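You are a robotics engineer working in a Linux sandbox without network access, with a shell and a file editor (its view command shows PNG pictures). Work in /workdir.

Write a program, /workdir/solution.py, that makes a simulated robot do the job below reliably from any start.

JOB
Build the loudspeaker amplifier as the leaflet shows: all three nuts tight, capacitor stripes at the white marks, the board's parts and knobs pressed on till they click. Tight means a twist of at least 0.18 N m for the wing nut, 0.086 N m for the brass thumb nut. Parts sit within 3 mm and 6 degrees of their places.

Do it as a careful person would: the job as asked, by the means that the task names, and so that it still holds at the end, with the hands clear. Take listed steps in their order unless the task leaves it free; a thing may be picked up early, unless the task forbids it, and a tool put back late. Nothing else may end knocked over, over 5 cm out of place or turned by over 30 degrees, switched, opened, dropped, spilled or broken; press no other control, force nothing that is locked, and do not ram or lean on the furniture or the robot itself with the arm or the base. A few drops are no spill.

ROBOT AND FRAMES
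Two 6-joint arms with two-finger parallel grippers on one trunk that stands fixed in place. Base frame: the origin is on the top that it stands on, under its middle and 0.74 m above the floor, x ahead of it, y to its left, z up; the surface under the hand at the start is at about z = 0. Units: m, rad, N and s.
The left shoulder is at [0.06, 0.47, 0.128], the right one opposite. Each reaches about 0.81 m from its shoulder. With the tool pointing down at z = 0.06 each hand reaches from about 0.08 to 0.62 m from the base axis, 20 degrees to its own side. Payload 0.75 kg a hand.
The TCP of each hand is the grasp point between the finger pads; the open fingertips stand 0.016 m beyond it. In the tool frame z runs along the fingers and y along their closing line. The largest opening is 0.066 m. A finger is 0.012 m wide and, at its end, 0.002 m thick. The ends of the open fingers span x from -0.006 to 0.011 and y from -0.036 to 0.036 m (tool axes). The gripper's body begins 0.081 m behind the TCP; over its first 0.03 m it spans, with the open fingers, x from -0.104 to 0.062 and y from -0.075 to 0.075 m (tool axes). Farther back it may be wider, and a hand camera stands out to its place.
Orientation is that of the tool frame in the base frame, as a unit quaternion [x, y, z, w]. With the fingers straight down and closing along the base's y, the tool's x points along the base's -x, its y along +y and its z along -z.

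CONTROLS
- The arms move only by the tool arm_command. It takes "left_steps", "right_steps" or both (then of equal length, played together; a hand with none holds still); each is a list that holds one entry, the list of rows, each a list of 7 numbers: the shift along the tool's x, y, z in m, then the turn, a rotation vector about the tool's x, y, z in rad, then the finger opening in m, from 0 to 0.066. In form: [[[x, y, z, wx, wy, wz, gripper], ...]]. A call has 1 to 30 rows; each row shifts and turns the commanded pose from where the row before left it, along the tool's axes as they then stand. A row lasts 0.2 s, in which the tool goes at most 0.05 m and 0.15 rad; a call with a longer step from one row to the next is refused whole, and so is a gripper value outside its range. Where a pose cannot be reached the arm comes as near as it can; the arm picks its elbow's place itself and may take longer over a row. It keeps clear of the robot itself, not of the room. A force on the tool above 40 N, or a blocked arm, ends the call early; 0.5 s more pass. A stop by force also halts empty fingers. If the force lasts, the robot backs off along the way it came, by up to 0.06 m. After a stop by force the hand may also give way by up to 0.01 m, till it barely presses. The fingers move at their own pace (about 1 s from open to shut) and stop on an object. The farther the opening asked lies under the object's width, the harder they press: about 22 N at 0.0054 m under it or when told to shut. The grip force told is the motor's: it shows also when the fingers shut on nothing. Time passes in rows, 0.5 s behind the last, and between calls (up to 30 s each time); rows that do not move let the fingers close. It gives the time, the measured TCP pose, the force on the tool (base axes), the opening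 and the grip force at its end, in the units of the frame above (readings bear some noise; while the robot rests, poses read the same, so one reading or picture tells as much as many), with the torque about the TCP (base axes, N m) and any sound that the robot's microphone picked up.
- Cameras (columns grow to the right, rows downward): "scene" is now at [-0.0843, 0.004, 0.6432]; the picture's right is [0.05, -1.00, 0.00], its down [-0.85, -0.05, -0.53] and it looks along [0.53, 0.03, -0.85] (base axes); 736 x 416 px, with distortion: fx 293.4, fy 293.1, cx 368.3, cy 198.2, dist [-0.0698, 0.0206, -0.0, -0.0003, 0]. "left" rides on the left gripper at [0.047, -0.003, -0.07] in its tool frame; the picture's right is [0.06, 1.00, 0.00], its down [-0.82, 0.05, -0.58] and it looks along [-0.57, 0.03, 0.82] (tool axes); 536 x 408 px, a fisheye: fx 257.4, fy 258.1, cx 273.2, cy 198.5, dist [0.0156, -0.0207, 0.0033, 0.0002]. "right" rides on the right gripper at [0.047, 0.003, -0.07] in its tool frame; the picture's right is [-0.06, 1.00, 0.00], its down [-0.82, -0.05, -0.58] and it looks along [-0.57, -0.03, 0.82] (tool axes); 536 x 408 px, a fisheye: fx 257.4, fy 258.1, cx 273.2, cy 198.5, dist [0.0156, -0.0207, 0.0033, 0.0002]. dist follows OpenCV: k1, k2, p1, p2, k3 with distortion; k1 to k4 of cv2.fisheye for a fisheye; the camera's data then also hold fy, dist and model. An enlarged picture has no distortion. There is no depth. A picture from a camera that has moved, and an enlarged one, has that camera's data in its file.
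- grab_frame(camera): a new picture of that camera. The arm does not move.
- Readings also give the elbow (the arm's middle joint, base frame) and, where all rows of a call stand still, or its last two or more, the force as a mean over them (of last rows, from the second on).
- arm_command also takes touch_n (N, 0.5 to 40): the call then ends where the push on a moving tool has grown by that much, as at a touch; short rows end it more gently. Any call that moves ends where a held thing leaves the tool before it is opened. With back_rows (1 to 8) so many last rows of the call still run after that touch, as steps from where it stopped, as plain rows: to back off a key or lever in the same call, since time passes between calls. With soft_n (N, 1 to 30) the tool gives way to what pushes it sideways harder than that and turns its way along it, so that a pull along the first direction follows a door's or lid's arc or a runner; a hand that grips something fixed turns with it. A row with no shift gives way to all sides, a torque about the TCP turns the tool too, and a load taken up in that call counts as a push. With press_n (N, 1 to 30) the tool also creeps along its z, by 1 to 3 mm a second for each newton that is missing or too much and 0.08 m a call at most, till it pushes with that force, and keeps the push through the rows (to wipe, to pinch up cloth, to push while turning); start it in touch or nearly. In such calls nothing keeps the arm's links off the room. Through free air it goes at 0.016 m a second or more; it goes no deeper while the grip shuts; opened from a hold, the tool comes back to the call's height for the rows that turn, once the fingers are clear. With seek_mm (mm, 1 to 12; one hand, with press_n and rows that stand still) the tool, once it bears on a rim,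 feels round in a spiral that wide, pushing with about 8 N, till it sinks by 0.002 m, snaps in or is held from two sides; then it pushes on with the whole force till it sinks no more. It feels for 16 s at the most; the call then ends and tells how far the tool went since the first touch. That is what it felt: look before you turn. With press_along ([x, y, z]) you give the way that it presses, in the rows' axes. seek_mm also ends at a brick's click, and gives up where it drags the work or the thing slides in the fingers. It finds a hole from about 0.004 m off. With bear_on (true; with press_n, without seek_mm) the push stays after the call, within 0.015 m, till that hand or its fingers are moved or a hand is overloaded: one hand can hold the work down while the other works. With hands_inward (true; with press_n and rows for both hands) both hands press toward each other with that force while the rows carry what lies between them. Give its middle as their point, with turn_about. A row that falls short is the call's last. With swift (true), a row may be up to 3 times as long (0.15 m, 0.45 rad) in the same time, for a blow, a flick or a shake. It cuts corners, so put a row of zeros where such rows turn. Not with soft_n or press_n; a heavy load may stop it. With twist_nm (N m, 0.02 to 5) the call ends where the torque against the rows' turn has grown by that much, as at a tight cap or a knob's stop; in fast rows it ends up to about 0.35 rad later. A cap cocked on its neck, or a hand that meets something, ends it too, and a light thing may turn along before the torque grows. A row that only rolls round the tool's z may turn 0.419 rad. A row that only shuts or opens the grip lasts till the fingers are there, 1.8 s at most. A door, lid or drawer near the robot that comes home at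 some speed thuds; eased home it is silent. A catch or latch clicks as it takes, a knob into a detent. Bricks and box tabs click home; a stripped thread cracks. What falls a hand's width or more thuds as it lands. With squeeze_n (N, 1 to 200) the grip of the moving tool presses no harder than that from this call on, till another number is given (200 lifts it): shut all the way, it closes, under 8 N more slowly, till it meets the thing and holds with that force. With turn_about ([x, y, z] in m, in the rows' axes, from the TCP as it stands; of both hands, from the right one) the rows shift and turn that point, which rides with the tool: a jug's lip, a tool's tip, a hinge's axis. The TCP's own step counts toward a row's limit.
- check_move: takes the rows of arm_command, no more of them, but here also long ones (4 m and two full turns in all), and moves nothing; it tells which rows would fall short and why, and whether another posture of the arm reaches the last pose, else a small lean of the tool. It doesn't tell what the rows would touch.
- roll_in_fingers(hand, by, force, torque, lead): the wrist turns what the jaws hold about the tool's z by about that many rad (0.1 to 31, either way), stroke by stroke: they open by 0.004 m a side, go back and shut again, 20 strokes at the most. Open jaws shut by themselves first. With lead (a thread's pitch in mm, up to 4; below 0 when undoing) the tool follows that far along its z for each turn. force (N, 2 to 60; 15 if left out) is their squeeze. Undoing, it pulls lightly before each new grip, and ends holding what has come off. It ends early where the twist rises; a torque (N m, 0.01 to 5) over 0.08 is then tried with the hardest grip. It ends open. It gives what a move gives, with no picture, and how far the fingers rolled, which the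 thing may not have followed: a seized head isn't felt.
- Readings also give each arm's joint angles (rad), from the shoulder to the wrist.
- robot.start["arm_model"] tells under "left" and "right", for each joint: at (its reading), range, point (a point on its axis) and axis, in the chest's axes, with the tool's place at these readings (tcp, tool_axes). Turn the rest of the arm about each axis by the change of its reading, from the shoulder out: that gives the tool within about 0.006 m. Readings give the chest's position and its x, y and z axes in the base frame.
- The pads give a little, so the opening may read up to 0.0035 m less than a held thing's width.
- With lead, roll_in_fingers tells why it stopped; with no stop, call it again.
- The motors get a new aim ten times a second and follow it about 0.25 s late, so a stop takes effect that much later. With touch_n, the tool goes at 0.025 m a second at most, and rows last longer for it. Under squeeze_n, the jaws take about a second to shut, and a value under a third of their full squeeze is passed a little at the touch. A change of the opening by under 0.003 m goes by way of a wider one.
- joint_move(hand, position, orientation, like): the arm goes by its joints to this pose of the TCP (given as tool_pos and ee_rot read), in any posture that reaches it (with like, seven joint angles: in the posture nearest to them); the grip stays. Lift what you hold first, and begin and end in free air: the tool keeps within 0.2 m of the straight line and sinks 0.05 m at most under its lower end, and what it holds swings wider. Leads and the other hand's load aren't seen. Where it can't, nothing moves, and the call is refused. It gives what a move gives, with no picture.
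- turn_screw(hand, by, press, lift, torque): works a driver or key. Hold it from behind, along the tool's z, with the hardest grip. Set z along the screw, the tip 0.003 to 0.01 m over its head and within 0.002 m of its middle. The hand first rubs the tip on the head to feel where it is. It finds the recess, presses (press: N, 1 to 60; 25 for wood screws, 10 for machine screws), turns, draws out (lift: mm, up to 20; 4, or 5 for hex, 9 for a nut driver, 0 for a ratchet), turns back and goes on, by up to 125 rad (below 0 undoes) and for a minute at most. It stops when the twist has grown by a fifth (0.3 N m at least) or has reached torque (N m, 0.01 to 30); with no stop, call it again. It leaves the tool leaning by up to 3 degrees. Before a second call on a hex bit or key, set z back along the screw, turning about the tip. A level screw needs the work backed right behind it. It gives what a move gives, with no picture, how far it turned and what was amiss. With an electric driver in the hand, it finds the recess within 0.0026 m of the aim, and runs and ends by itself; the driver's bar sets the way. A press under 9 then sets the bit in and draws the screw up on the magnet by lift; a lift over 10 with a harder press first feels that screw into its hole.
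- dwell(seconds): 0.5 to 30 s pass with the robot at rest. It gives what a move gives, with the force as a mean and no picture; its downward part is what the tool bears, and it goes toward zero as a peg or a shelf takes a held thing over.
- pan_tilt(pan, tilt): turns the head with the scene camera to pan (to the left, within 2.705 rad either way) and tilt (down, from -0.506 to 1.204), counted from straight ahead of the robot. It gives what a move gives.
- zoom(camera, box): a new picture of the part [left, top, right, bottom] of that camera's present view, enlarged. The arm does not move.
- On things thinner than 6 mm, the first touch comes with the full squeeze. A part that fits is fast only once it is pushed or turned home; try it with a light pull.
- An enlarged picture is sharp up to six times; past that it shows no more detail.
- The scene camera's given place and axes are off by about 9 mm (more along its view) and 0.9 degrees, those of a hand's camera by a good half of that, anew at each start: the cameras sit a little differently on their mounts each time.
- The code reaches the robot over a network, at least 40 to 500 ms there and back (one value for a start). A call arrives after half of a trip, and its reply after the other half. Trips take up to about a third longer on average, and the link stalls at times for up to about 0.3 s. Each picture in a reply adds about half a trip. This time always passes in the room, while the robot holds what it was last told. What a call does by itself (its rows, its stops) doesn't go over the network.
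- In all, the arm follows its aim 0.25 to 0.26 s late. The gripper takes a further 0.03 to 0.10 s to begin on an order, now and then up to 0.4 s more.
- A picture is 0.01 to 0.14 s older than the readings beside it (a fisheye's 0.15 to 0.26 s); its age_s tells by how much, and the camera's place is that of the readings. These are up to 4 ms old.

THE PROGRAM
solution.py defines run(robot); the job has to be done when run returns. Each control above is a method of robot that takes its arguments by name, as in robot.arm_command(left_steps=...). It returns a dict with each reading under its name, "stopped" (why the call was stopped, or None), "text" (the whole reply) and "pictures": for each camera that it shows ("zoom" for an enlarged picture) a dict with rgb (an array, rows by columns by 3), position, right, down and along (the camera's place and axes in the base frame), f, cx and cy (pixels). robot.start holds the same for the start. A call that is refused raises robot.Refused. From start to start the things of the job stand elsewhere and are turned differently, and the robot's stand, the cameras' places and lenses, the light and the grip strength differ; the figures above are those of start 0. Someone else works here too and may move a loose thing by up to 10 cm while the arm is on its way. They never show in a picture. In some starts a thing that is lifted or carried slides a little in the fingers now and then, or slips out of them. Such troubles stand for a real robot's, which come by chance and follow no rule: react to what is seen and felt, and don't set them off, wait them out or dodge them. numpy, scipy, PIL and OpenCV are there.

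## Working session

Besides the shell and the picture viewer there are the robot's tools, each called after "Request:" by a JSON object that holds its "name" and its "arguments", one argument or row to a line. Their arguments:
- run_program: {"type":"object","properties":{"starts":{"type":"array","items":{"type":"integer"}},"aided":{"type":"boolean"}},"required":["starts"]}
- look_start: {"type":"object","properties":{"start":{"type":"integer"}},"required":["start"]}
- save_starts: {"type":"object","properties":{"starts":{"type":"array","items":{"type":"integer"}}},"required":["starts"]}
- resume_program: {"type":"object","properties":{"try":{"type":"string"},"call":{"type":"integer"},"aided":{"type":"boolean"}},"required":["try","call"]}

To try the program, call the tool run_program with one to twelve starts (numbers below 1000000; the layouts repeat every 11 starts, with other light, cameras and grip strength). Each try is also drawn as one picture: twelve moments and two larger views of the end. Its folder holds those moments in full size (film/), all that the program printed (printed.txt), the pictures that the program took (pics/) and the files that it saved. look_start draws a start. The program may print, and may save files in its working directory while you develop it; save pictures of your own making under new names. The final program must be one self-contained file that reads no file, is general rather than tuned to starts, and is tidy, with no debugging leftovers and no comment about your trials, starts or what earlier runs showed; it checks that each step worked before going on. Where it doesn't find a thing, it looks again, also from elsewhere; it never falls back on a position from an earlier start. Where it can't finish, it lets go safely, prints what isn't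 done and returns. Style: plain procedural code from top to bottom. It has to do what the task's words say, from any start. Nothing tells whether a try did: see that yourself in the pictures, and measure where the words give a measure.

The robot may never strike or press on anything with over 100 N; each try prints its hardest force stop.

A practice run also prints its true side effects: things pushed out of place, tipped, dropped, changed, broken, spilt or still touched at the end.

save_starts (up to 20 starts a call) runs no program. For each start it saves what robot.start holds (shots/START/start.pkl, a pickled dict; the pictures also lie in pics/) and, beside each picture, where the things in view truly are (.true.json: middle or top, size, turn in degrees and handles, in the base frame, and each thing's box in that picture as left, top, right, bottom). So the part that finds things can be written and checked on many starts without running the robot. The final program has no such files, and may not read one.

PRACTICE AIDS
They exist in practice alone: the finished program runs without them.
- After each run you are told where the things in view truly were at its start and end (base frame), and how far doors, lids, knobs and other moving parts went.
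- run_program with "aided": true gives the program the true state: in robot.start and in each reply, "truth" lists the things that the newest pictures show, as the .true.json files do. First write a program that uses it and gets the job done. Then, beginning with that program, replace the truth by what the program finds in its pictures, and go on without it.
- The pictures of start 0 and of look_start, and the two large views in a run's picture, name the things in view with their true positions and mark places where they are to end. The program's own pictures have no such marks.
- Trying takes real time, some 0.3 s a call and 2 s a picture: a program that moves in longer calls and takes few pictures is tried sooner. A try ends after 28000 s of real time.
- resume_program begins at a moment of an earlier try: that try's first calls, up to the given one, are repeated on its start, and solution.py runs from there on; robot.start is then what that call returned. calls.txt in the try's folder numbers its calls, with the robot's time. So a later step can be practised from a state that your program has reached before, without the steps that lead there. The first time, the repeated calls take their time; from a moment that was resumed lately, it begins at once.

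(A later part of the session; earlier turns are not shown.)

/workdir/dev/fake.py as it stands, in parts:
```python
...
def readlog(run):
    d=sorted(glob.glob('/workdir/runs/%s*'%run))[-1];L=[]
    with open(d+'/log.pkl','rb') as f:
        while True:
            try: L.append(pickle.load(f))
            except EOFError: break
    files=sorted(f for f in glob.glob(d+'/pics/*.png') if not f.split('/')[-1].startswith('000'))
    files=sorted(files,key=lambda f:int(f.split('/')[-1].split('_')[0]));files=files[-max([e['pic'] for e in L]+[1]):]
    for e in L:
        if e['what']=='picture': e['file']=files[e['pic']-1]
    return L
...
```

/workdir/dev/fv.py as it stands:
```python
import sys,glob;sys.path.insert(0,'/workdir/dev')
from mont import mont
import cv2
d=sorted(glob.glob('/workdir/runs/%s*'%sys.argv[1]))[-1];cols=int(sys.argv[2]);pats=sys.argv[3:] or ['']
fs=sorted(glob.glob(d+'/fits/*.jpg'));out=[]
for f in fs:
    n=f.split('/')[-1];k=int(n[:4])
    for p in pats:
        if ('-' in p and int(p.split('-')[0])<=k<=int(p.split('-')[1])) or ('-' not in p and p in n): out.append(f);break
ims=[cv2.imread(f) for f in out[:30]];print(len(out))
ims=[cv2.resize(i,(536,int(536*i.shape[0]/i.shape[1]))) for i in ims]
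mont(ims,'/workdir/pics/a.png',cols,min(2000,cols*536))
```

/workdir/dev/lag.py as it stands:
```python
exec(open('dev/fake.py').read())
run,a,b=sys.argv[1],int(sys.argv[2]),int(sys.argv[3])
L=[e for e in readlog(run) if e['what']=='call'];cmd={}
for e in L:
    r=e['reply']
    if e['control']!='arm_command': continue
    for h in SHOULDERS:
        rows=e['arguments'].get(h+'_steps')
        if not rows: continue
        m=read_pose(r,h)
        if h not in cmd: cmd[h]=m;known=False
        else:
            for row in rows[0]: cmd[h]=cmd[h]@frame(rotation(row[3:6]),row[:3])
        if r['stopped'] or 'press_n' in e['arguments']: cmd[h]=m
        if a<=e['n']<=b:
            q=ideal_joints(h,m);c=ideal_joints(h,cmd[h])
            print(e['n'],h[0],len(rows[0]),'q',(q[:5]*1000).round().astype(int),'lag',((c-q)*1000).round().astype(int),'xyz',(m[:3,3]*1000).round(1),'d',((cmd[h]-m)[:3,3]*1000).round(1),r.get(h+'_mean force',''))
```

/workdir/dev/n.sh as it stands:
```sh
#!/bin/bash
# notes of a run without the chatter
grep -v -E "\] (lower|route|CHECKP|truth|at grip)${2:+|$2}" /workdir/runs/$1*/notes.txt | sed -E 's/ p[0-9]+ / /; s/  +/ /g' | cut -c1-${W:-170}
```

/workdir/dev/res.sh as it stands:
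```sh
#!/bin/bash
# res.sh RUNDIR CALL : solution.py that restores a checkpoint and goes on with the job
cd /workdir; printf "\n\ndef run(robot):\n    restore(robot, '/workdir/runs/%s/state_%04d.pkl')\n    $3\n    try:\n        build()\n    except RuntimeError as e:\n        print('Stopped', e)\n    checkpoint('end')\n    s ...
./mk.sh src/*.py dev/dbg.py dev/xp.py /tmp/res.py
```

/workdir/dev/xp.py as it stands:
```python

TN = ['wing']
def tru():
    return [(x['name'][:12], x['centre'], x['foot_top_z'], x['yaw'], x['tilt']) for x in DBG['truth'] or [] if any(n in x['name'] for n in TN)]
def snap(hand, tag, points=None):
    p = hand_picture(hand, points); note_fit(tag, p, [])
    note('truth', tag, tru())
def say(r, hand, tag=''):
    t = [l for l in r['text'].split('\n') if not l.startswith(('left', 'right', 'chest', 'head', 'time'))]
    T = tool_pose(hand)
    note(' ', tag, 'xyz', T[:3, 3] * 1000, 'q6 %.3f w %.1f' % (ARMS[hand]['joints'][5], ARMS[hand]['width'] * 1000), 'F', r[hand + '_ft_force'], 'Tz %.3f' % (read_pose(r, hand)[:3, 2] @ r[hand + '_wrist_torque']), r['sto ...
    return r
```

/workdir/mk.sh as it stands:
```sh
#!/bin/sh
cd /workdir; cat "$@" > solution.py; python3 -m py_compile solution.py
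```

Request:
{"name": "resume_program", "arguments": {
  "try": "runs/019_start22",
  "call": 571,
  "aided": true
}}

```text
start 22: the program ran to its end; ended at 2115 s after 550 calls; force stops 0; side effects: none; picture: runs/020_start22/film.png
truly, at the start (base frame, m): amplifier chassis middle [0.375, -0.003, 0.028], turned -1.0 degrees; rubber pad middle [0.374, 0.428, 0.022], turned -67.0 degrees; ring transformer middle [0.454, 0.132, 0.015], turned 179.0 degrees; clamp disc middle [0.412, 0.34, 0.022], turned -67.0 degrees; green amplifier board middle [0.224, 0.225, 0.024], turned -133.0 degrees; white spacer middle [0.391, 0.108, 0.006], turned -73.0 degrees; white spacer middle [0.367, -0.101, 0.006], turned 85.0 degrees; white spacer middle [0.398, -0.182, 0.02], turned -150.0 degrees; white spacer middle [0.53, -0.193, 0.006], turned 69.0 degrees; wing nut middle [0.275, -0.247, 0.023], turned -90.0 degrees; brass thumb nut middle [0.278, -0.121, 0.021], turned -94.0 degrees; blue filter capacitor middle [0.465, -0.152, 0.011], turned 89.0 degrees; brass thumb nut middle [0.275, -0.195, 0.021], turned -90.0 degrees; blue filter capacitor middle [0.493, -0.21, 0.018], turned -150.0 degrees; black heat sink middle [0.163, -0.329, 0.007], turned -100.0 degrees; red tone card middle [0.365, -0.156, 0.025], turned -90.0 degrees
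truly, at the end (base frame, m): amplifier chassis middle [0.374, -0.001, 0.028], turned 1.0 degrees; rubber pad middle [0.284, -0.001, 0.009], turned -113.0 degrees; ring transformer middle [0.284, -0.002, 0.026], turned 154.0 degrees; clamp disc middle [0.283, -0.002, 0.042], turned -138.0 degrees; green amplifier board middle [0.424, 0.0, 0.031], turned 1.0 degrees; white spacer middle [0.358, 0.045, 0.014], turned -74.0 degrees; white spacer middle [0.491, -0.046, 0.014], turned -96.0 degrees; white spacer middle [0.359, -0.047, 0.014], turned -113.0 degrees; wing nut middle [0.284, -0.002, 0.052], turned 4.0 degrees; brass thumb nut middle [0.292, -0.039, 0.016], turned -18.0 degrees; blue filter capacitor middle [0.38, 0.029, 0.035], turned 1.0 degrees; brass thumb nut middle [0.489, 0.046, 0.029], turned 41.0 degrees; blue filter capacitor middle [0.38, 0.001, 0.034], turned 1.0 degrees; black heat sink middle [0.436, 0.042, 0.035], turned -180.0 degrees; red tone card middle [0.469, 0.006, 0.043], turned 1.0 degrees; orange blade fuse middle [0.394, -0.033, 0.034], turned -179.0 degrees
[]
```

```bash
cd /workdir; W=190 dev/n.sh 020 "sink|shut|in hand" | cut -c1-190 | sed -E "s/\[\('.*//" | head -250
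```

```text
[571 0s] MOVE thumb nut left 4.39 seat [0.49 0.03 0.02] lean 10 w 0.016 None
[574 1074s] look thumb nut 0.00252 1 [ -4.17 -1.61 -0. 1.03 -18.87 -0.6 ]
[574 1074s] TROUBLE thumb nut the thumb nut is not where it was
[598 1085s] fixture chassis 0.87 [-1.68 -1.15 -0.52 0.06 -0.05 3.78]
[598 1085s] fixture small tray 0.933 [ 0.01 -0.05 0.13 0.11 0.71 -0.42]
[598 1085s] fixture large tray 0.746 [ 0.3 0.25 -0.48 -0.94 0.15 -0.47]
[598 1085s] find thumb nut [0.56, 0.78]
[598 1085s] found thumb nut 1 [array([ 0.27, -0.2 , 0.01])]
[598 1085s] MOVE thumb nut right 4.31 rest [0.18 0.05 0. ] lean 0 w 0.016 None
[600 1100s] look thumb nut 0.454 1 [ -0.61 0.11 -0.29 8.3 -0.98 -175.68]
[618 1128s] look thumb nut 0.505 1 [-0.13 0.32 -0.09 4.06 6.64 -0.02]
[618 1128s] MOVE thumb nut left 2.8 seat [0.48 0.03 0.02] lean 5 w 0.016 None
[621 1139s] look thumb nut 0.633 1 [ -0.4 -0.27 -0.25 -9.67 -2.06 -13.92]
[628 1150s] TROUBLE thumb nut there is no clear way for the arm
[652 1159s] fixture chassis 0.866 [-0. -0. -0.52 0.04 -0.06 0. ]
[652 1159s] fixture small tray 0.935 [ 0.01 -0.05 0.14 0.12 0.7 -0.41]
[652 1159s] fixture large tray 0.746 [ 0.3 0.25 -0.48 -0.94 0.16 -0.47]
[652 1159s] MOVE thumb nut left 4.3 rest [0.18 0.05 0. ] lean 2.56 w 0.016 left
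[662 1186s] look thumb nut 0.624 1 [ -0.45 1.71 -0.17 -7.98 8.62 -109.8 ]
[662 1186s] MOVE thumb nut left 2.8 seat [0.48 0.03 0.02] lean 5 w 0.016 None
[664 1189s] look thumb nut 0.631 1 [ 0.1 0.13 -0.08 2.62 -2.84 -2.7 ]
[675 1208s] seat thumb nut 0.253 0.512 416 [ 1.65 -0.65 0.6 -2.81 3.05 -3.3 ]
[679 1215s] offered [-0.34 -0.23 8.56 -2.38 -3.46 -1.36]
[681 1217s] sunk [-0.19 0.38 9.05]
[683 1222s] ring 1.2 [ 0.3 0.7 14.27]
[684 1227s] ring 2 [ 1.46 1.27 13.87]
[685 1232s] ring 2.8 [ 1.44 2.17 10.08]
[686 1236s] ring 3.6 [1. 0.87 9.03]
[688 1254s] sought [-3.09 -0.34 -1.56]
[694 1265s] seat thumb nut 0.762 0.762 267 [-0.97 2.8 1.03 -1.01 2.32 7.36]
[695 1265s] look thumb nut 0.283 1 [ 1.24 0.54 0.46 5.55 13.03 -18.81]
[695 1265s] SEATED thumb nut 0.283 [0.18 0.05 2.87] -0.000405 False 
[695 1265s] stroke room 14.3
[705 1288s] turn -2.61 1.57 w 14.9 twist 0.0445 h 2.87 [ 2.48 -1.53 2.25] None
[708 1294s] regrip [-0.04 1.38 -1.55] [-0.02 0.83 -0.93]
[710 1302s] turn -2.61 1.58 w 14.9 twist 0.0238 h 2.4 [-1.9 -2.24 0.84] None
[713 1308s] regrip [ 0.64 -0.62 1.65] [0.36 0.46 0.06]
[715 1320s] turn -2.61 1.58 w 14.8 twist 0.0622 h 1.94 [ 1.59 -2. 2.23] None
[718 1325s] regrip [ 1.36 -1.17 -0.95] [ 1.17 -0.25 -0.51]
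[721 1336s] turn -2.61 1.58 w 15.1 twist 0.0601 h 1.47 [ 0.09 -2.77 0.32] None
[724 1342s] regrip [-0.75 -0.59 -2.74] [ 0.72 -0.6 -2.15]
[725 1343s] regrip [-0.65 -0.39 -0.94] [ 0.33 -0.84 -2.71]
[727 1354s] turn -2.61 1.58 w 15.2 twist 0.0112 h 1 [-0.73 -3.35 1.44] None
[730 1360s] regrip [1.17 0.65 1.63] [ 1.03 -0.45 -1.74]
[732 1372s] turn -2.61 1.57 w 14.7 twist 0.0533 h 0.537 [ 0.06 -2.59 2.44] None
[735 1378s] regrip [ 1.9 -0.25 1.71] [ 2.17 -0.6 -0.71]
[738 1390s] turn -2.61 1.57 w 15.1 twist 0.0954 h 0.0708 [ 0.06 -2.27 2.06] None
[741 1395s] regrip [ 0.69 -1.28 0.97] [ 2.59 -1.37 -0.13]
[743 1408s] turn -2.61 1.57 w 15.3 twist 0.0678 h -0.395 [ 0.55 -1.82 0.66] None
[746 1413s] regrip [ 1.25 0.94 -1.49] [ 3.34 -0.81 -1.02]
[748 1424s] turn -2.61 0.648 w 14.4 twist -0.113 h -0.862 [ 0.89 -3.17 -1.28] stopped in row 25 (left hand): the torque grew by the amount asked; the commanded pose is now the measured one
[749 1425s] tighten 0.0907 647 14.4
[750 1426s] tighten 0.127 669 14.5
[751 1427s] tighten 0.198 690 14.5
[752 1428s] tighten 0.193 721 14.5
[753 1429s] tighten 0.192 741 14.5
[754 1430s] tighten 0.155 767 14.5
[758 1434s] tighten 0.102 801 14.5
[762 1438s] tighten 0.132 826 14.9
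[766 1442s] tighten 0.138 851 14.9
[770 1447s] seat thumb nut 0.451 0.75 296 [-1.23 2.25 0.56 -4.19 4.82 4.61]
[771 1447s] look thumb nut 0.521 1 [ 0.43 0.34 -0.44 10.74 -1.08 2.49]
[771 1447s] SEATED thumb nut 0.521 [ 0.45 0.07 -0.95] -0.00301 True 
[771 1447s] MOVE capacitor right 0.013 seat [ 0.37 -0.01 0.02] lean 0 w 0.022 None
[774 1459s] look capacitor 0.654 1 [-1.68 -0.45 -0.91 7.67 13.89 28.13]
[784 1476s] seat capacitor 0.597 0.675 439 [ 0.11 -0.23 1.29 -1.87 0.62 2.99]
[791 1485s] offered [-0.93 -0.31 7.4 1.44 4.86 5.44]
[793 1487s] sunk [-1.04 -0.03 3.9 ]
[795 1492s] ring 1.2 [-1.09 -0. 3.63]
[796 1494s] SOUND ['heard: snap']
[797 1497s] pressed 6 [-1.06 -0.26 -0.05]
[798 1500s] pressed 10 [-1.03 -0.31 -0.15]
[799 1503s] pressed 15 [-1.06 -0.27 -0.25]
[800 1506s] pressed 22 [-0.96 0.13 -0.45]
[806 1514s] seat capacitor 0.579 0.672 502 [ 0.11 0.24 1.25 -1.5 0.58 -0.58]
[807 1514s] look capacitor 0.372 1 [-0.22 0.21 -0.13 -8.11 0.19 4.63]
[807 1514s] SEATED capacitor 0.372 [-0.09 0. 0.46] 0.265 False 
[807 1514s] NOT FAST capacitor
[807 1514s] MOVE capacitor right 3.42 rest [ 0.29 -0.23 0.03] lean 90 w 0.022 None
[809 1524s] look capacitor 0.482 1 [ -0.45 -0.95 -0.93 -25.78 -12.42 0.36]
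[826 1551s] look capacitor 0.336 1 [ -5.95 30.82 -0.76 -1403.31 -353.73 -2785.2 ]
[826 1551s] MOVE capacitor right 1.98 rest [ 0.12 -0.07 0.01] lean 35 w 0.022 None
[828 1559s] look capacitor 0.543 1 [ 7.26 -28.43 -0.58 1361.48 323.99 2805.28]
[828 1559s] REPLAN [ 7.26 -28.43 -0.58 1361.48 323.99 2805.28]
[828 1559s] MOVE capacitor left 1.91 rest [0.26 0.15 0.01] lean 45 w 0.022 None
[832 1577s] look capacitor 0.266 1 [ 0.37 0.15 -0.15 -14.27 9.11 1.49]
[851 1607s] look capacitor 0.622 1 [ -0.08 0.85 -0.43 6. 1.52 -11.66]
[851 1607s] MOVE capacitor left 0.0072 seat [0.37 0.02 0.02] lean 0 w 0.022 None
[853 1614s] look capacitor 0.637 1 [-0.21 -0.09 0.21 -3.86 0.42 -5.87]
[863 1628s] seat capacitor 0.605 0.761 321 [-0.38 0.29 1.29 -4.47 5.01 -1.41]
[867 1634s] offered [-0.38 0.45 8.02 -2.77 3.77 -0.07]
[869 1636s] sunk [ 0.23 -0.39 4.59]
[871 1641s] ring 1.2 [ 0.34 -0.8 6.31]
[872 1646s] ring 2 [-0.95 -1.61 9.13]
[873 1650s] ring 2.8 [-0.36 -0.96 8.25]
[874 1655s] ring 3.6 [ 0.11 -0.78 6.75]
[876 1659s] SOUND ['the left tool went since the first touch: [0.0005, -0.0009, -0.0038]', 'heard: snap', 'stopped in row 3 (left hand): it sank and bears again, or is held from two sides; t
[876 1659s] sought [ 0.34 -1.25 -0.54]
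[878 1663s] pressed 6 [ 0.28 -1.36 -0.66]
[879 1666s] pressed 10 [ 0.32 -1.4 -0.68]
[880 1669s] pressed 15 [ 0.47 -1.83 -0.79]
[881 1672s] pressed 22 [ 0.8 -2.7 -0.95]
[887 1679s] seat capacitor 0.496 0.664 353 [ 0.04 -0.19 1.19 -4.12 4.37 3.9 ]
[888 1679s] look capacitor 0.4 1 [ 0.43 -0.57 -0.3 26.52 23.32 -6.84]
[888 1679s] SEATED capacitor 0.4 [ 0.41 -0.11 1. ] -0.392 False 
[888 1679s] NOT FAST capacitor
[925 1750s] offered [ 0.13 -0.12 8.69 -1.88 0.98 -1.02]
[927 1752s] sunk [-0.26 0.06 0.91]
[929 1756s] SOUND ['heard: snap']
[929 1756s] pressed 6 [-0.68 0.32 -0.35]
[930 1759s] pressed 10 [-0.67 0.15 -0.42]
[931 1762s] pressed 15 [-0.75 -0.17 -0.49]
[932 1765s] pressed 22 [-0.79 -2.09 -1.91]
[939 1772s] MOVE card right 0.293 seat [ 0.46 -0. 0.03] lean 20 w 0.038 None
[941 1779s] look card 0.482 0.898 [ 0.16 -1.06 -1.79 -5.75 7.22 -1.69]
[951 1794s] seat card 0.557 0.602 490 [ 0.58 -0.42 1.05 -0.56 -1.37 -0.42]
[957 1802s] offered [ 0.37 -0.17 5.06 -1.21 -12.34 0.27]
[959 1804s] sunk [-0.48 0.16 4.96]
[961 1809s] ring 1.2 [-0.66 0. 7.67]
[962 1814s] ring 2 [-1.03 0.67 8.77]
[963 1818s] ring 2.8 [-1.07 1.15 7.76]
[964 1823s] ring 3.6 [-0.27 -0.77 5.2 ]
[966 1832s] SOUND ['the right tool went since the first touch: [-0.0011, -0.0023, -0.0053]', 'heard: snap', 'stopped in row 3 (right hand): it sank and bears again, or is held from two sides
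[966 1832s] sought [ 0.87 1.29 -0.32]
[968 1835s] pressed 6 [ 0.77 -0.1 -0.46]
[969 1838s] pressed 10 [ 0.31 -1.32 -0.81]
[970 1841s] pressed 15 [ 0.14 -4.54 -1.99]
[971 1844s] pressed 22 [-0.31 -8.81 -3.84]
[977 1853s] seat card 0.505 0.59 512 [ 0.36 0.45 1.21 0.36 -2.01 4.07]
[978 1853s] look card 0.513 0.956 [ 0.26 0.3 -0.01 38.02 6.11 7.52]
[978 1853s] SEATED card 0.513 [0.26 0.02 0.32] 0.431 False 
[978 1853s] NOT FAST card
[978 1853s] MOVE fuse right 1.35 seat [ 0.39 -0.04 0.03] lean 40 w 0.0188 None
[980 1859s] look fuse 0.609 1 [ -2. 1.07 -1.28 -9.78 -53.97 8.11]
[992 1881s] seat fuse 0.54 0.708 326 [-1.38 -0.16 1.1 7.87 -2.16 2.15]
[996 1887s] offered [ 0.07 -0.42 7.79 -8.55 -1.1 0.65]
[998 1889s] sunk [-0.69 0.03 5.06]
[1000 1894s] ring 1.2 [-0.74 0.01 5.07]
[1001 1899s] ring 2 [-0.4 -0.06 5.48]
[1002 1903s] ring 2.8 [-2.06 -0.07 6.76]
[1003 1908s] ring 3.6 [-1.52 -1.18 8.18]
[1005 1914s] sought [ 0.4 -0.79 0.19]
[1007 1917s] pressed 6 [-0.86 -2.37 0.14]
[1008 1920s] pressed 10 [-1.62 -2.7 -0.11]
[1009 1924s] pressed 15 [-2.07 -2.76 -0.36]
[1010 1927s] pressed 22 [-3.07 -3.26 -0.46]
[1016 1933s] seat fuse 0.477 0.687 337 [ 1.1 1.43 1.07 3.36 -1.93 0.15]
[1017 1933s] look fuse 0.52 1 [ 1.01 1.75 0.38 3.23 26.34 3.85]
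[1017 1933s] SEATED fuse 0.52 [0.83 0.63 5.58] 0.221 False []
[1017 1933s] NOT FAST fuse
[1017 1933s] MOVE red knob right 0.00184 seat [ 0.42 -0.05 0.03] lean 0 w 0.0177 None
[1019 1941s] look red knob 0.512 1 [-0.21 -0.36 -0.37 -3.25 12.59 39.65]
[1029 1955s] seat red knob 0.462 0.707 257 [ 0.33 -0.46 1.21 0.35 3.53 -1.1 ]
[1033 1961s] offered [-0.19 -0.26 6.7 1.35 5.75 -4.78]
[1035 1963s] sunk [-0.07 -0.35 3.51]
[1037 1966s] SOUND ['heard: snap']
[1037 1966s] pressed 6 [ 0.26 -0.02 -1.89]
[1038 1969s] pressed 10 [ 0.3 0.02 -1.99]
[1039 1972s] pressed 15 [ 0.41 0.15 -2.09]
[1040 1976s] pressed 22 [ 0.66 0.29 -2.28]
[1046 1984s] seat red knob 0.458 0.682 387 [ 0.34 0.07 1.34 0.46 3.58 -0.78]
[1047 1984s] look red knob 0.481 1 [ -0.37 0. -0.27 0.98 2.85 -47.07]
[1047 1984s] SEATED red knob 0.481 [-0.08 0.08 -0.98] 5.09e-05 False []
[1047 1984s] NOT FAST red knob
[1047 1984s] MOVE black knob right 0.0197 seat [ 0.44 -0.05 0.03] lean 5 w 0.0177 None
[1049 1989s] look black knob 0.436 1 [ -1.56 -0.85 -0.12 -4.01 7.2 -38.12]
[1059 2004s] seat black knob 0.486 0.702 272 [-0.07 -0.55 1.06 0.55 1.6 -1.32]
[1066 2013s] offered [ 0.08 -0.63 8.61 -0.82 3.12 -1.04]
[1068 2015s] sunk [-0.42 0. 4.72]
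[1070 2018s] SOUND ['heard: snap']
[1070 2018s] pressed 6 [-0.01 0.42 -1.68]
[1071 2021s] pressed 10 [ 0.02 0.46 -1.78]
[1072 2024s] pressed 15 [ 0.14 0.49 -1.86]
[1073 2028s] pressed 22 [ 0.8 0.52 -2.45]
[1079 2035s] seat black knob 0.48 0.694 304 [-0.09 0.11 1.47 1.23 1.25 0.19]
[1080 2035s] look black knob 0.572 1 [ -0.72 0.21 -0.35 6.9 20.26 -172.26]
[1080 2035s] SEATED black knob 0.572 [-0.2 0.37 -1.44] 0.00232 False []
[1080 2035s] NOT FAST black knob
[1080 2035s] MOVE black knob right 0.0728 seat [ 0.47 -0.05 0.03] lean 10 w 0.0177 None
[1082 2039s] look black knob 0.539 1 [ -1.18 -0.71 -0.68 -1.85 13.02 -89.31]
[1092 2053s] seat black knob 0.665 0.718 229 [-0.04 -0.11 1.38 -1.25 -1.31 0.51]
[1096 2059s] offered [-0.35 -0.17 7.98 -5.89 -0. 1.14]
[1098 2061s] sunk [-0.4 0.12 6.47]
[1100 2066s] ring 1.2 [1.01 0.88 9.37]
[1101 2071s] ring 2 [ 0.25 1.28 15.16]
[1102 2075s] ring 2.8 [ 0.31 2.47 19.86]
[1103 2080s] ring 3.6 [ 0.82 1.78 22.77]
[1105 2084s] SOUND ['the right tool went since the first touch: [-0.0003, -0.0003, -0.0008]', 'heard: snap', 'stopped in row 3 (right hand): it sank and bears again, or is held from two side
[1105 2084s] sought [-0.02 0.12 0.57]
[1107 2088s] pressed 6 [0.02 0.16 0.47]
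[1108 2091s] pressed 10 [0.1 0.19 0.37]
[1109 2094s] pressed 15 [0.33 0.38 0.27]
[1110 2097s] pressed 22 [ 2.75 0.74 -3.2 ]
[1116 2104s] seat black knob 0.654 0.727 189 [ 0.03 0.21 1.29 -0.12 -0.74 0.73]
[1117 2104s] look black knob 0.541 1 [-0.38 0.21 -0.3 9.93 1.37 55.26]
[1117 2104s] SEATED black knob 0.541 [-0.12 0.29 -0.77] 0.00037 False []
[1117 2104s] NOT FAST black knob
```

View /workdir/runs/020_start22/film.png

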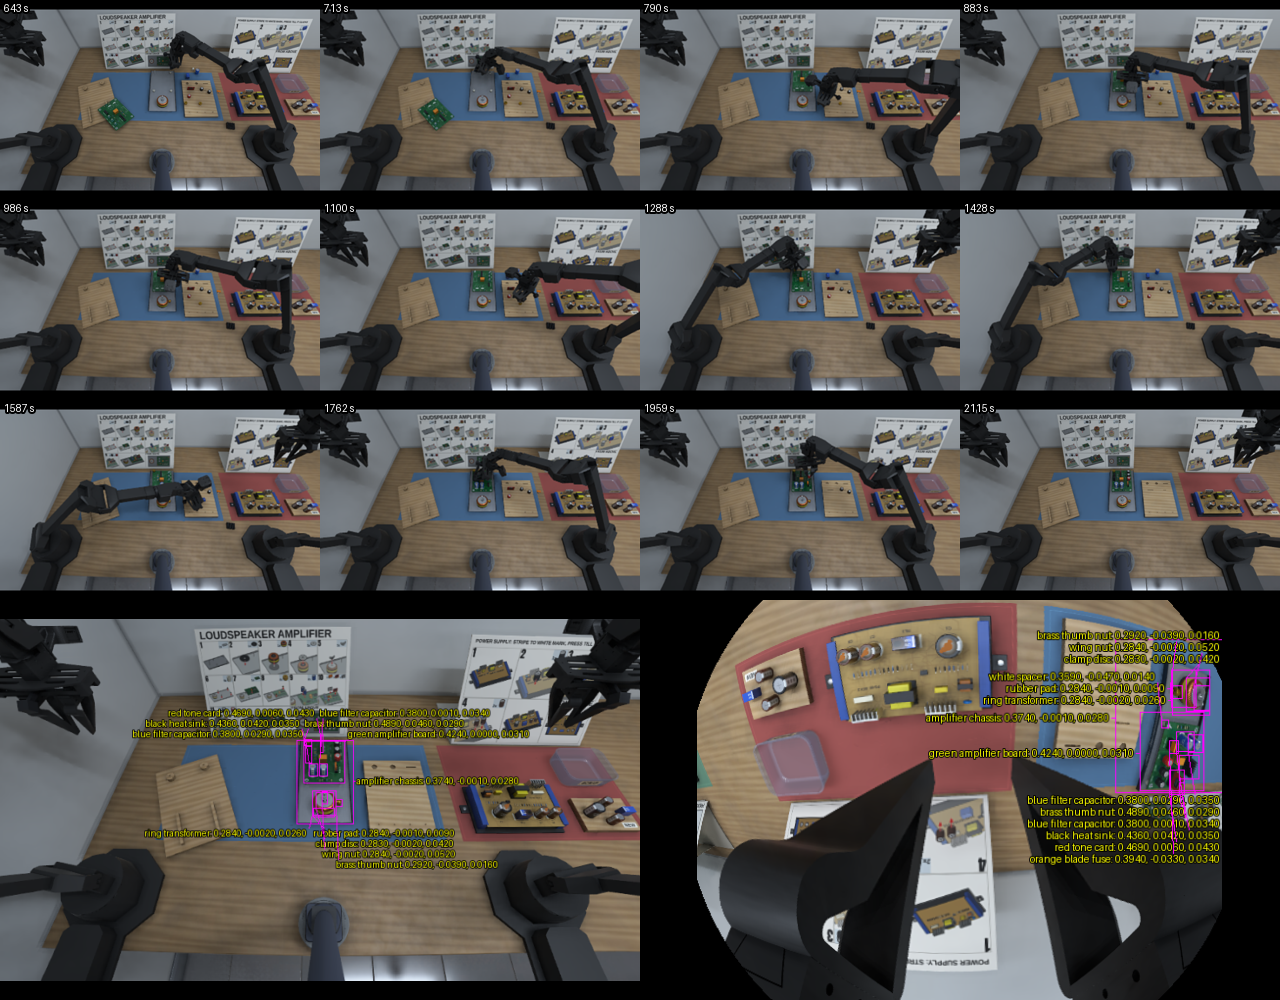

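```bash
cd /workdir
ls -l --time-style=full-iso runs/020_start22/fits | awk '{print substr($7,1,8), $9}' | sed -n '2p;10p;20p;40p;60p;80p;$p'; ls runs/020_start22/pics | wc -l; grep -a "truth" runs/020_start22/notes.txt | tail -32 | grep -a -i "fuse\|card" | cut -c1-200; python3 dev/fv.py 020 6 925-1017
```

```text
23:06:51 0574_look_thumb_nut.jpg
23:09:37 0652_scene.jpg
23:14:17 0689_sought_thumb_nut.jpg
23:33:50 0826_look_capacitor.jpg
23:40:59 0908_look_sink.jpg
23:49:26 0978_look_card.jpg
00:06:30 1117_look_black_knob.jpg
316
[958 p111 1802s] truth offered card [('red tone car', [0.468, 0.005, 0.047], [0.03, 0.065], 0.0, 1)]
[960 p112 1804s] truth sunk card [('red tone car', [0.468, 0.005, 0.047], [0.03, 0.065], 0.0, 1)]
[965 p113 1823s] truth felt card [('red tone car', [0.468, 0.005, 0.048], [0.03, 0.065], 0.0, 1)]
[967 p114 1832s] truth sought card [('red tone car', [0.467, 0.004, 0.043], [0.025, 0.06], 0.0, 5)]
[997 p122 1887s] truth offered fuse []
[999 p123 1889s] truth sunk fuse []
[1004 p124 1908s] truth felt fuse []
[1006 p125 1914s] truth sought fuse []
27
```

View /workdir/pics/a.png

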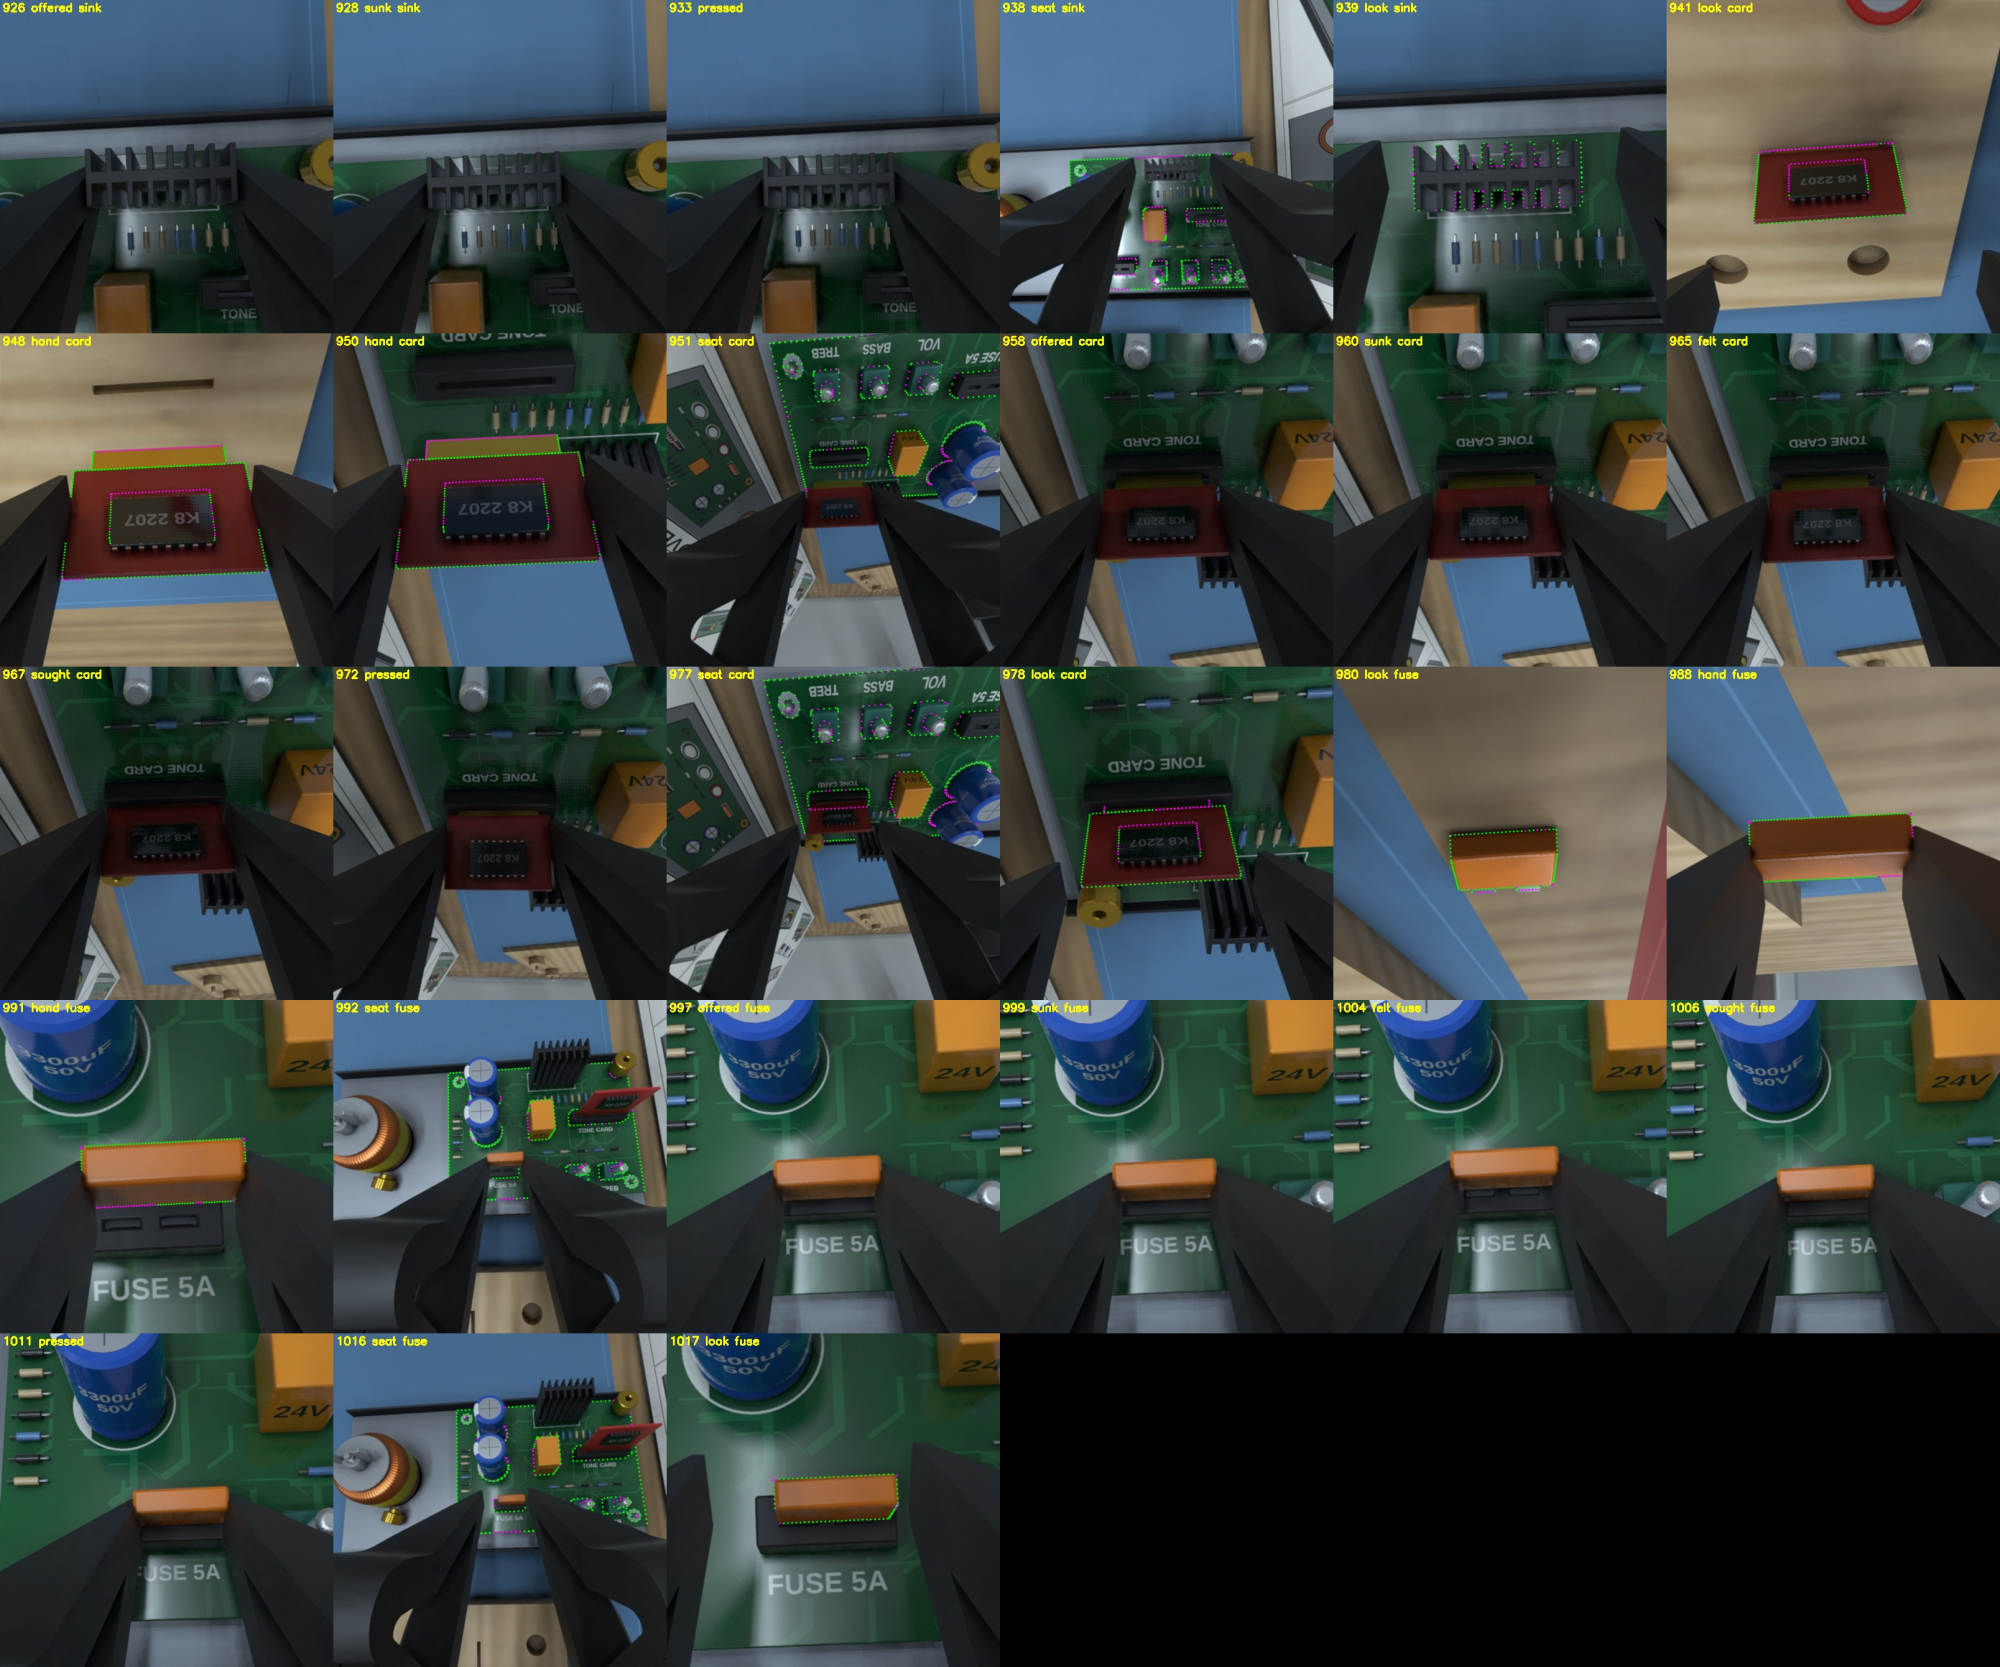

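```bash
cd /workdir; for r in 013 017 019 020; do python3 - $r <<'E'
import glob,os,re,sys
d=glob.glob('/workdir/runs/%s*'%sys.argv[1])[0]
T={}
for l in open(d+'/notes.txt',errors='ignore'):
    m=re.match(r'\[(\d+) p(\d+) (\d+)s',l)
    if m and int(m[3]): T[int(m[1])]=(int(m[3]),int(m[2]))
F=[(int(os.path.basename(f)[:4]),os.path.getmtime(f)) for f in sorted(glob.glob(d+'/fits/*'))]
F=[f for f in F if f[0] in T]; F=F[::max(1,len(F)//7)]
print(sys.argv[1],[(b[0]-a[0],T[b[0]][1]-T[a[0]][1],T[b[0]][0]-T[a[0]][0],round(b[1]-a[1])) for a,b in zip(F,F[1:])])
E
done; uptime; ps aux --sort=-%cpu | head -4 | cut -c1-150; grep -a -h "fuse" runs/020_start22/notes.txt | cut -c1-200 | head -20; python3 - <<'E'
exec(open('/workdir/dev/fake.py').read())
for e in readlog('020'):
    if e['what']=='call' and e['n'] in (688,876,966,1005,1007,1105): print(e['n'],[l for l in e['reply']['text'].split('\n') if not l.startswith(('left','right','chest','head'))])
    if e['what']=='call' and e['n']>1100 and e['reply'].get('truth'): tr=e['reply']['truth']
print([x for x in tr if 'fuse' in x['name'] or 'card' in x['name'] or 'board' in x['name']])
E
```

```text
013 [(10, 2, 17, 20), (11, 3, 19, 33), (10, 2, 16, 23), (3, 2, 5, 11), (12, 3, 24, 33), (10, 2, 17, 23), (11, 3, 16, 25), (11, 2, 20, 26), (3, 2, 5, 9)]
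017 [(38, 8, 63, 91), (34, 8, 71, 96), (24, 8, 44, 63), (17, 8, 37, 61), (37, 8, 70, 85), (103, 8, 184, 622), (136, 8, 300, 933)]
019 [(30, 6, 55, 69), (21, 6, 37, 55), (24, 6, 44, 65), (25, 6, 32, 66), (114, 6, 226, 961), (29, 6, 53, 67), (48, 6, 95, 209)]
020 [(113, 55, 162, 311), (120, 17, 278, 1244), (70, 17, 145, 310), (64, 17, 120, 367), (63, 17, 129, 506), (55, 17, 96, 443)]
 00:11:11 up  6:31,  0 users,  load average: 0.02, 0.03, 0.00
USER       PID %CPU %MEM    VSZ   RSS TTY      STAT START   TIME COMMAND
root         1  0.1  0.2  62872 11796 ?        S<Ll Dec21   0:31 /process_api --firecracker-init --addr 0.0.0.0:2024 --max-ws-buffer-size 32768 --bloc
root      5242  0.1  0.0      0     0 ?        I    00:09   0:00 [kdamond.0]
[978 p117 1853s] CHECKPOINT advance fuse
[978 p117 1853s] MOVE fuse right 1.35 seat [ 0.39 -0.04  0.03] lean 40 w 0.0188 None
[980 p118 1859s] look fuse 0.609 1 [ -2.     1.07  -1.28  -9.78 -53.97   8.11]
[988 p119 1870s] in hand fuse 0.321 124 [-0.71  0.01 -0.02 -0.19  0.11  3.2 ] True
[988 p119 1870s] in hand fuse 0.482 124 [ -0.96   0.03  -0.42  -1.44 -36.27   3.23] True
[991 p120 1881s] in hand fuse 0.336 124 [-0.04  0.01 -0.01  0.01 -1.12 -1.9 ] False
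[991 p120 1881s] in hand fuse 0.336 124 [ 0.1   0.04 -0.26 -1.47  0.54 -2.78] False
[992 p121 1881s] seat fuse 0.54 0.708 326 [-1.38 -0.16  1.1   7.87 -2.16  2.15]
[996 p121 1887s] CHECKPOINT offered fuse
[997 p122 1887s] truth offered fuse []
[999 p123 1889s] truth sunk fuse []
[1004 p124 1908s] truth felt fuse []
[1006 p125 1914s] truth sought fuse []
[1014 p126 1932s] CHECKPOINT advance fuse
[1016 p127 1933s] seat fuse 0.477 0.687 337 [ 1.1   1.43  1.07  3.36 -1.93  0.15]
[1017 p128 1933s] look fuse 0.52 1 [ 1.01  1.75  0.38  3.23 26.34  3.85]
[1017 p128 1933s] SEATED fuse 0.52 [0.83 0.63 5.58] 0.221 False []
[1017 p128 1933s] NOT FAST fuseTraceback (most recent call last):
  File "<stdin>", line 2, in <module>
  File "<string>", line 22, in readlog
KeyError: 'pic'
```

```bash
cd /workdir; sed -i "s/max(\[e\['pic'\] for e in L\]/max([e.get('pic',0) for e in L]/" dev/fake.py; python3 - <<'E'
exec(open('/workdir/dev/fake.py').read())
for e in readlog('020'):
    if e['what']=='call' and e['n'] in (688,876,966,1005,1007,1105): print(e['n'],[l for l in e['reply']['text'].split('\n') if not l.startswith(('left','right','chest','head'))])
    if e['what']=='call' and e['n']>1000 and e['reply'].get('truth'):
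        for x in e['reply']['truth']:
            if 'fuse' in x['name']: print(e['n'],x)
E
python3 dev/lag.py 020 992 1014 | cut -c1-170; grep -a -A3 "truth offered card\|SEATED" runs/020_start22/notes.txt | grep -a SEATED | sed -E 's/.*SEATED//' | cut -c1-260 | head -8
```

```text
688 ['time: 1254.4', 'the left tool went since the first touch: [0.0019, -0.0029, -0.0054]']
876 ['time: 1659.1', 'the left tool went since the first touch: [0.0005, -0.0009, -0.0038]', 'heard: snap', 'stopped in row 3 (left hand): it sank and bears again, or is held from two sides; the commanded pose is now the measured one']
966 ['time: 1831.6', 'the right tool went since the first touch: [-0.0011, -0.0023, -0.0053]', 'heard: snap', 'stopped in row 3 (right hand): it sank and bears again, or is held from two sides; the commanded pose is now the measured one']
1005 ['time: 1913.8', 'the right tool went since the first touch: [-0.0024, -0.002, -0.0058]', 'stopped in row 3 (right hand): it sank and bears again, or is held from two sides; the commanded pose is now the measured one']
1007 ['time: 1917.3']
1105 ['time: 2084.0', 'the right tool went since the first touch: [-0.0003, -0.0003, -0.0008]', 'heard: snap', 'stopped in row 3 (right hand): it sank and bears again, or is held from two sides; the commanded pose is now the measured one']
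993 r 1 q [ 695  445 1665  919  740] lag [  9 -35 -16   4  24  18] xyz [394.5 -51.3  73.3] d [-4.1  6.9 24.2] 
994 r 4 q [ 699  457 1674  948  728] lag [  7 -36 -11   7  16  12] xyz [392.7 -49.5  66.3] d [-2.3  6.  23.4] 
995 r 3 q [ 699  466 1682  957  713] lag [  4 -35 -13   1  20  17] xyz [393.1 -50.3  59.7] d [-1.2  5.1 23. ] 
996 r 2 q [ 698  474 1683  960  712] lag [  6 -37 -11   3  16  15] xyz [393.2 -51.   55.8] d [-1.3  5.6 23.4] 
998 r 5 q [ 697  479 1688  980  703] lag [  7 -30 -10   0  14  13] xyz [393.8 -50.7  53. ] d [-1.8  5.6 19.4] 
1000 r 19 q [ 696  480 1688  983  705] lag [  7 -44 -16  -2  18  22] xyz [393.9 -50.7  53. ] d [-0.6  6.8 28.7] 
1001 r 19 q [ 693  482 1685  989  714] lag [  6 -45 -19  -8  19  23] xyz [393.7 -50.7  53.4] d [-0.2  6.7 29.2] 
1002 r 19 q [ 688  483 1683 1002  718] lag [  9 -44 -19 -15  22  34] xyz [395.4 -50.8  54.6] d [-1.8  6.7 28.3] 
1003 r 19 q [ 687  485 1678 1007  729] lag [  5 -44 -16  -7  23  27] xyz [395.  -49.8  56. ] d [-1.2  5.5 28.1] 
1005 r 3 q [ 684  495 1706 1077  709] lag [0 0 0 0 0 0] xyz [393.3 -50.3  47.8] d [0. 0. 0.] [2.29, 2.03, 7.86]
1007 r 12 q [ 681  500 1706 1107  709] lag [0 0 0 0 0 0] xyz [394.6 -48.9  47.6] d [0. 0. 0.] [-1.8, -4.02, 8.06]
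1008 r 12 q [ 681  501 1708 1118  704] lag [0 0 0 0 0 0] xyz [395.3 -48.6  47.3] d [0. 0. 0.] [-4.04, -6.64, 12.3]
1009 r 12 q [ 679  503 1709 1128  705] lag [0 0 0 0 0 0] xyz [395.8 -48.6  47. ] d [0. 0. 0.] [-6.48, -10.09, 16.23]
1010 r 12 q [ 677  505 1711 1148  703] lag [0 0 0 0 0 0] xyz [396.8 -48.2  46.8] d [0. 0. 0.] [-11.32, -16.57, 23.65]
1012 r 1 q [ 677  505 1713 1151  702] lag [  1 -10   6   5  -4  -7] xyz [396.9 -48.2  46.8] d [-0.3 -0.2  3.4] 
1013 r 2 q [ 673  506 1715 1162  691] lag [  4 -11   4  -6   6  -8] xyz [399.9 -49.2  46.3] d [-3.3  0.8  3.9] [-3.77, -9.74, 19.54]
1014 r 8 q [ 680  490 1700 1074  703] lag [ -7 -61 -11   1  26   4] xyz [397.9 -50.7  51.5] d [ 3.1  2.5 36.7] [0.45, 0.85, -7.36]
 thumb nut 0.283 [0.18 0.05 2.87] -0.000405 False [('brass thumb ', [0.291, -0.039, 0.016], [0.006, 0.026], -19.0, 90), ('brass thumb ', [0.49, 0.042, 0.033], [0.026, 0.039], -11.0, 0)]
 thumb nut 0.521 [ 0.45  0.07 -0.95] -0.00301 True [('brass thumb ', [0.291, -0.039, 0.016], [0.006, 0.026], -18.0, 90), ('brass thumb ', [0.489, 0.045, 0.029], [0.022, 0.035], 40.0, 0)]
 capacitor 0.372 [-0.09  0.    0.46] 0.265 False [('blue filter ', [0.465, -0.152, 0.011], [-0.002, 0.024], 89.0, 90), ('blue filter ', [0.379, -0.001, 0.034], [0.016, 0.053], 0.0, 0)]
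 capacitor 0.4 [ 0.41 -0.11  1.  ] -0.392 False [('blue filter ', [0.379, 0.027, 0.035], [0.016, 0.053], 1.0, 2), ('blue filter ', [0.379, -0.001, 0.034], [0.016, 0.053], 1.0, 0)]
 sink 0.217 [0.16 0.29 0.7 ] -0.465 False [('black heat s', [0.435, 0.041, 0.035], [0.017, 0.052], 180.0, 0)]
 card 0.513 [0.26 0.02 0.32] 0.431 False [('red tone car', [0.468, 0.005, 0.043], [0.025, 0.06], 1.0, 2)]
 fuse 0.52 [0.83 0.63 5.58] 0.221 False []
 red knob 0.481 [-0.08  0.08 -0.98] 5.09e-05 False []
```

```bash
cd /workdir; python3 - <<'E'
import cv2,numpy as np
d='runs/020_start22/fits/'
import glob
f=[glob.glob(d+'%04d*'%n)[0] for n in (991,997,1006,1011,1017,950)]
im=[cv2.imread(x) for x in f]
im=[np.clip(255*(i/255.)**0.6,0,255).astype('u1') for i in im]
cv2.imwrite('pics/a.png',np.vstack([np.hstack(im[:3]),np.hstack(im[3:])]))
E
```

```text
(no output)
```

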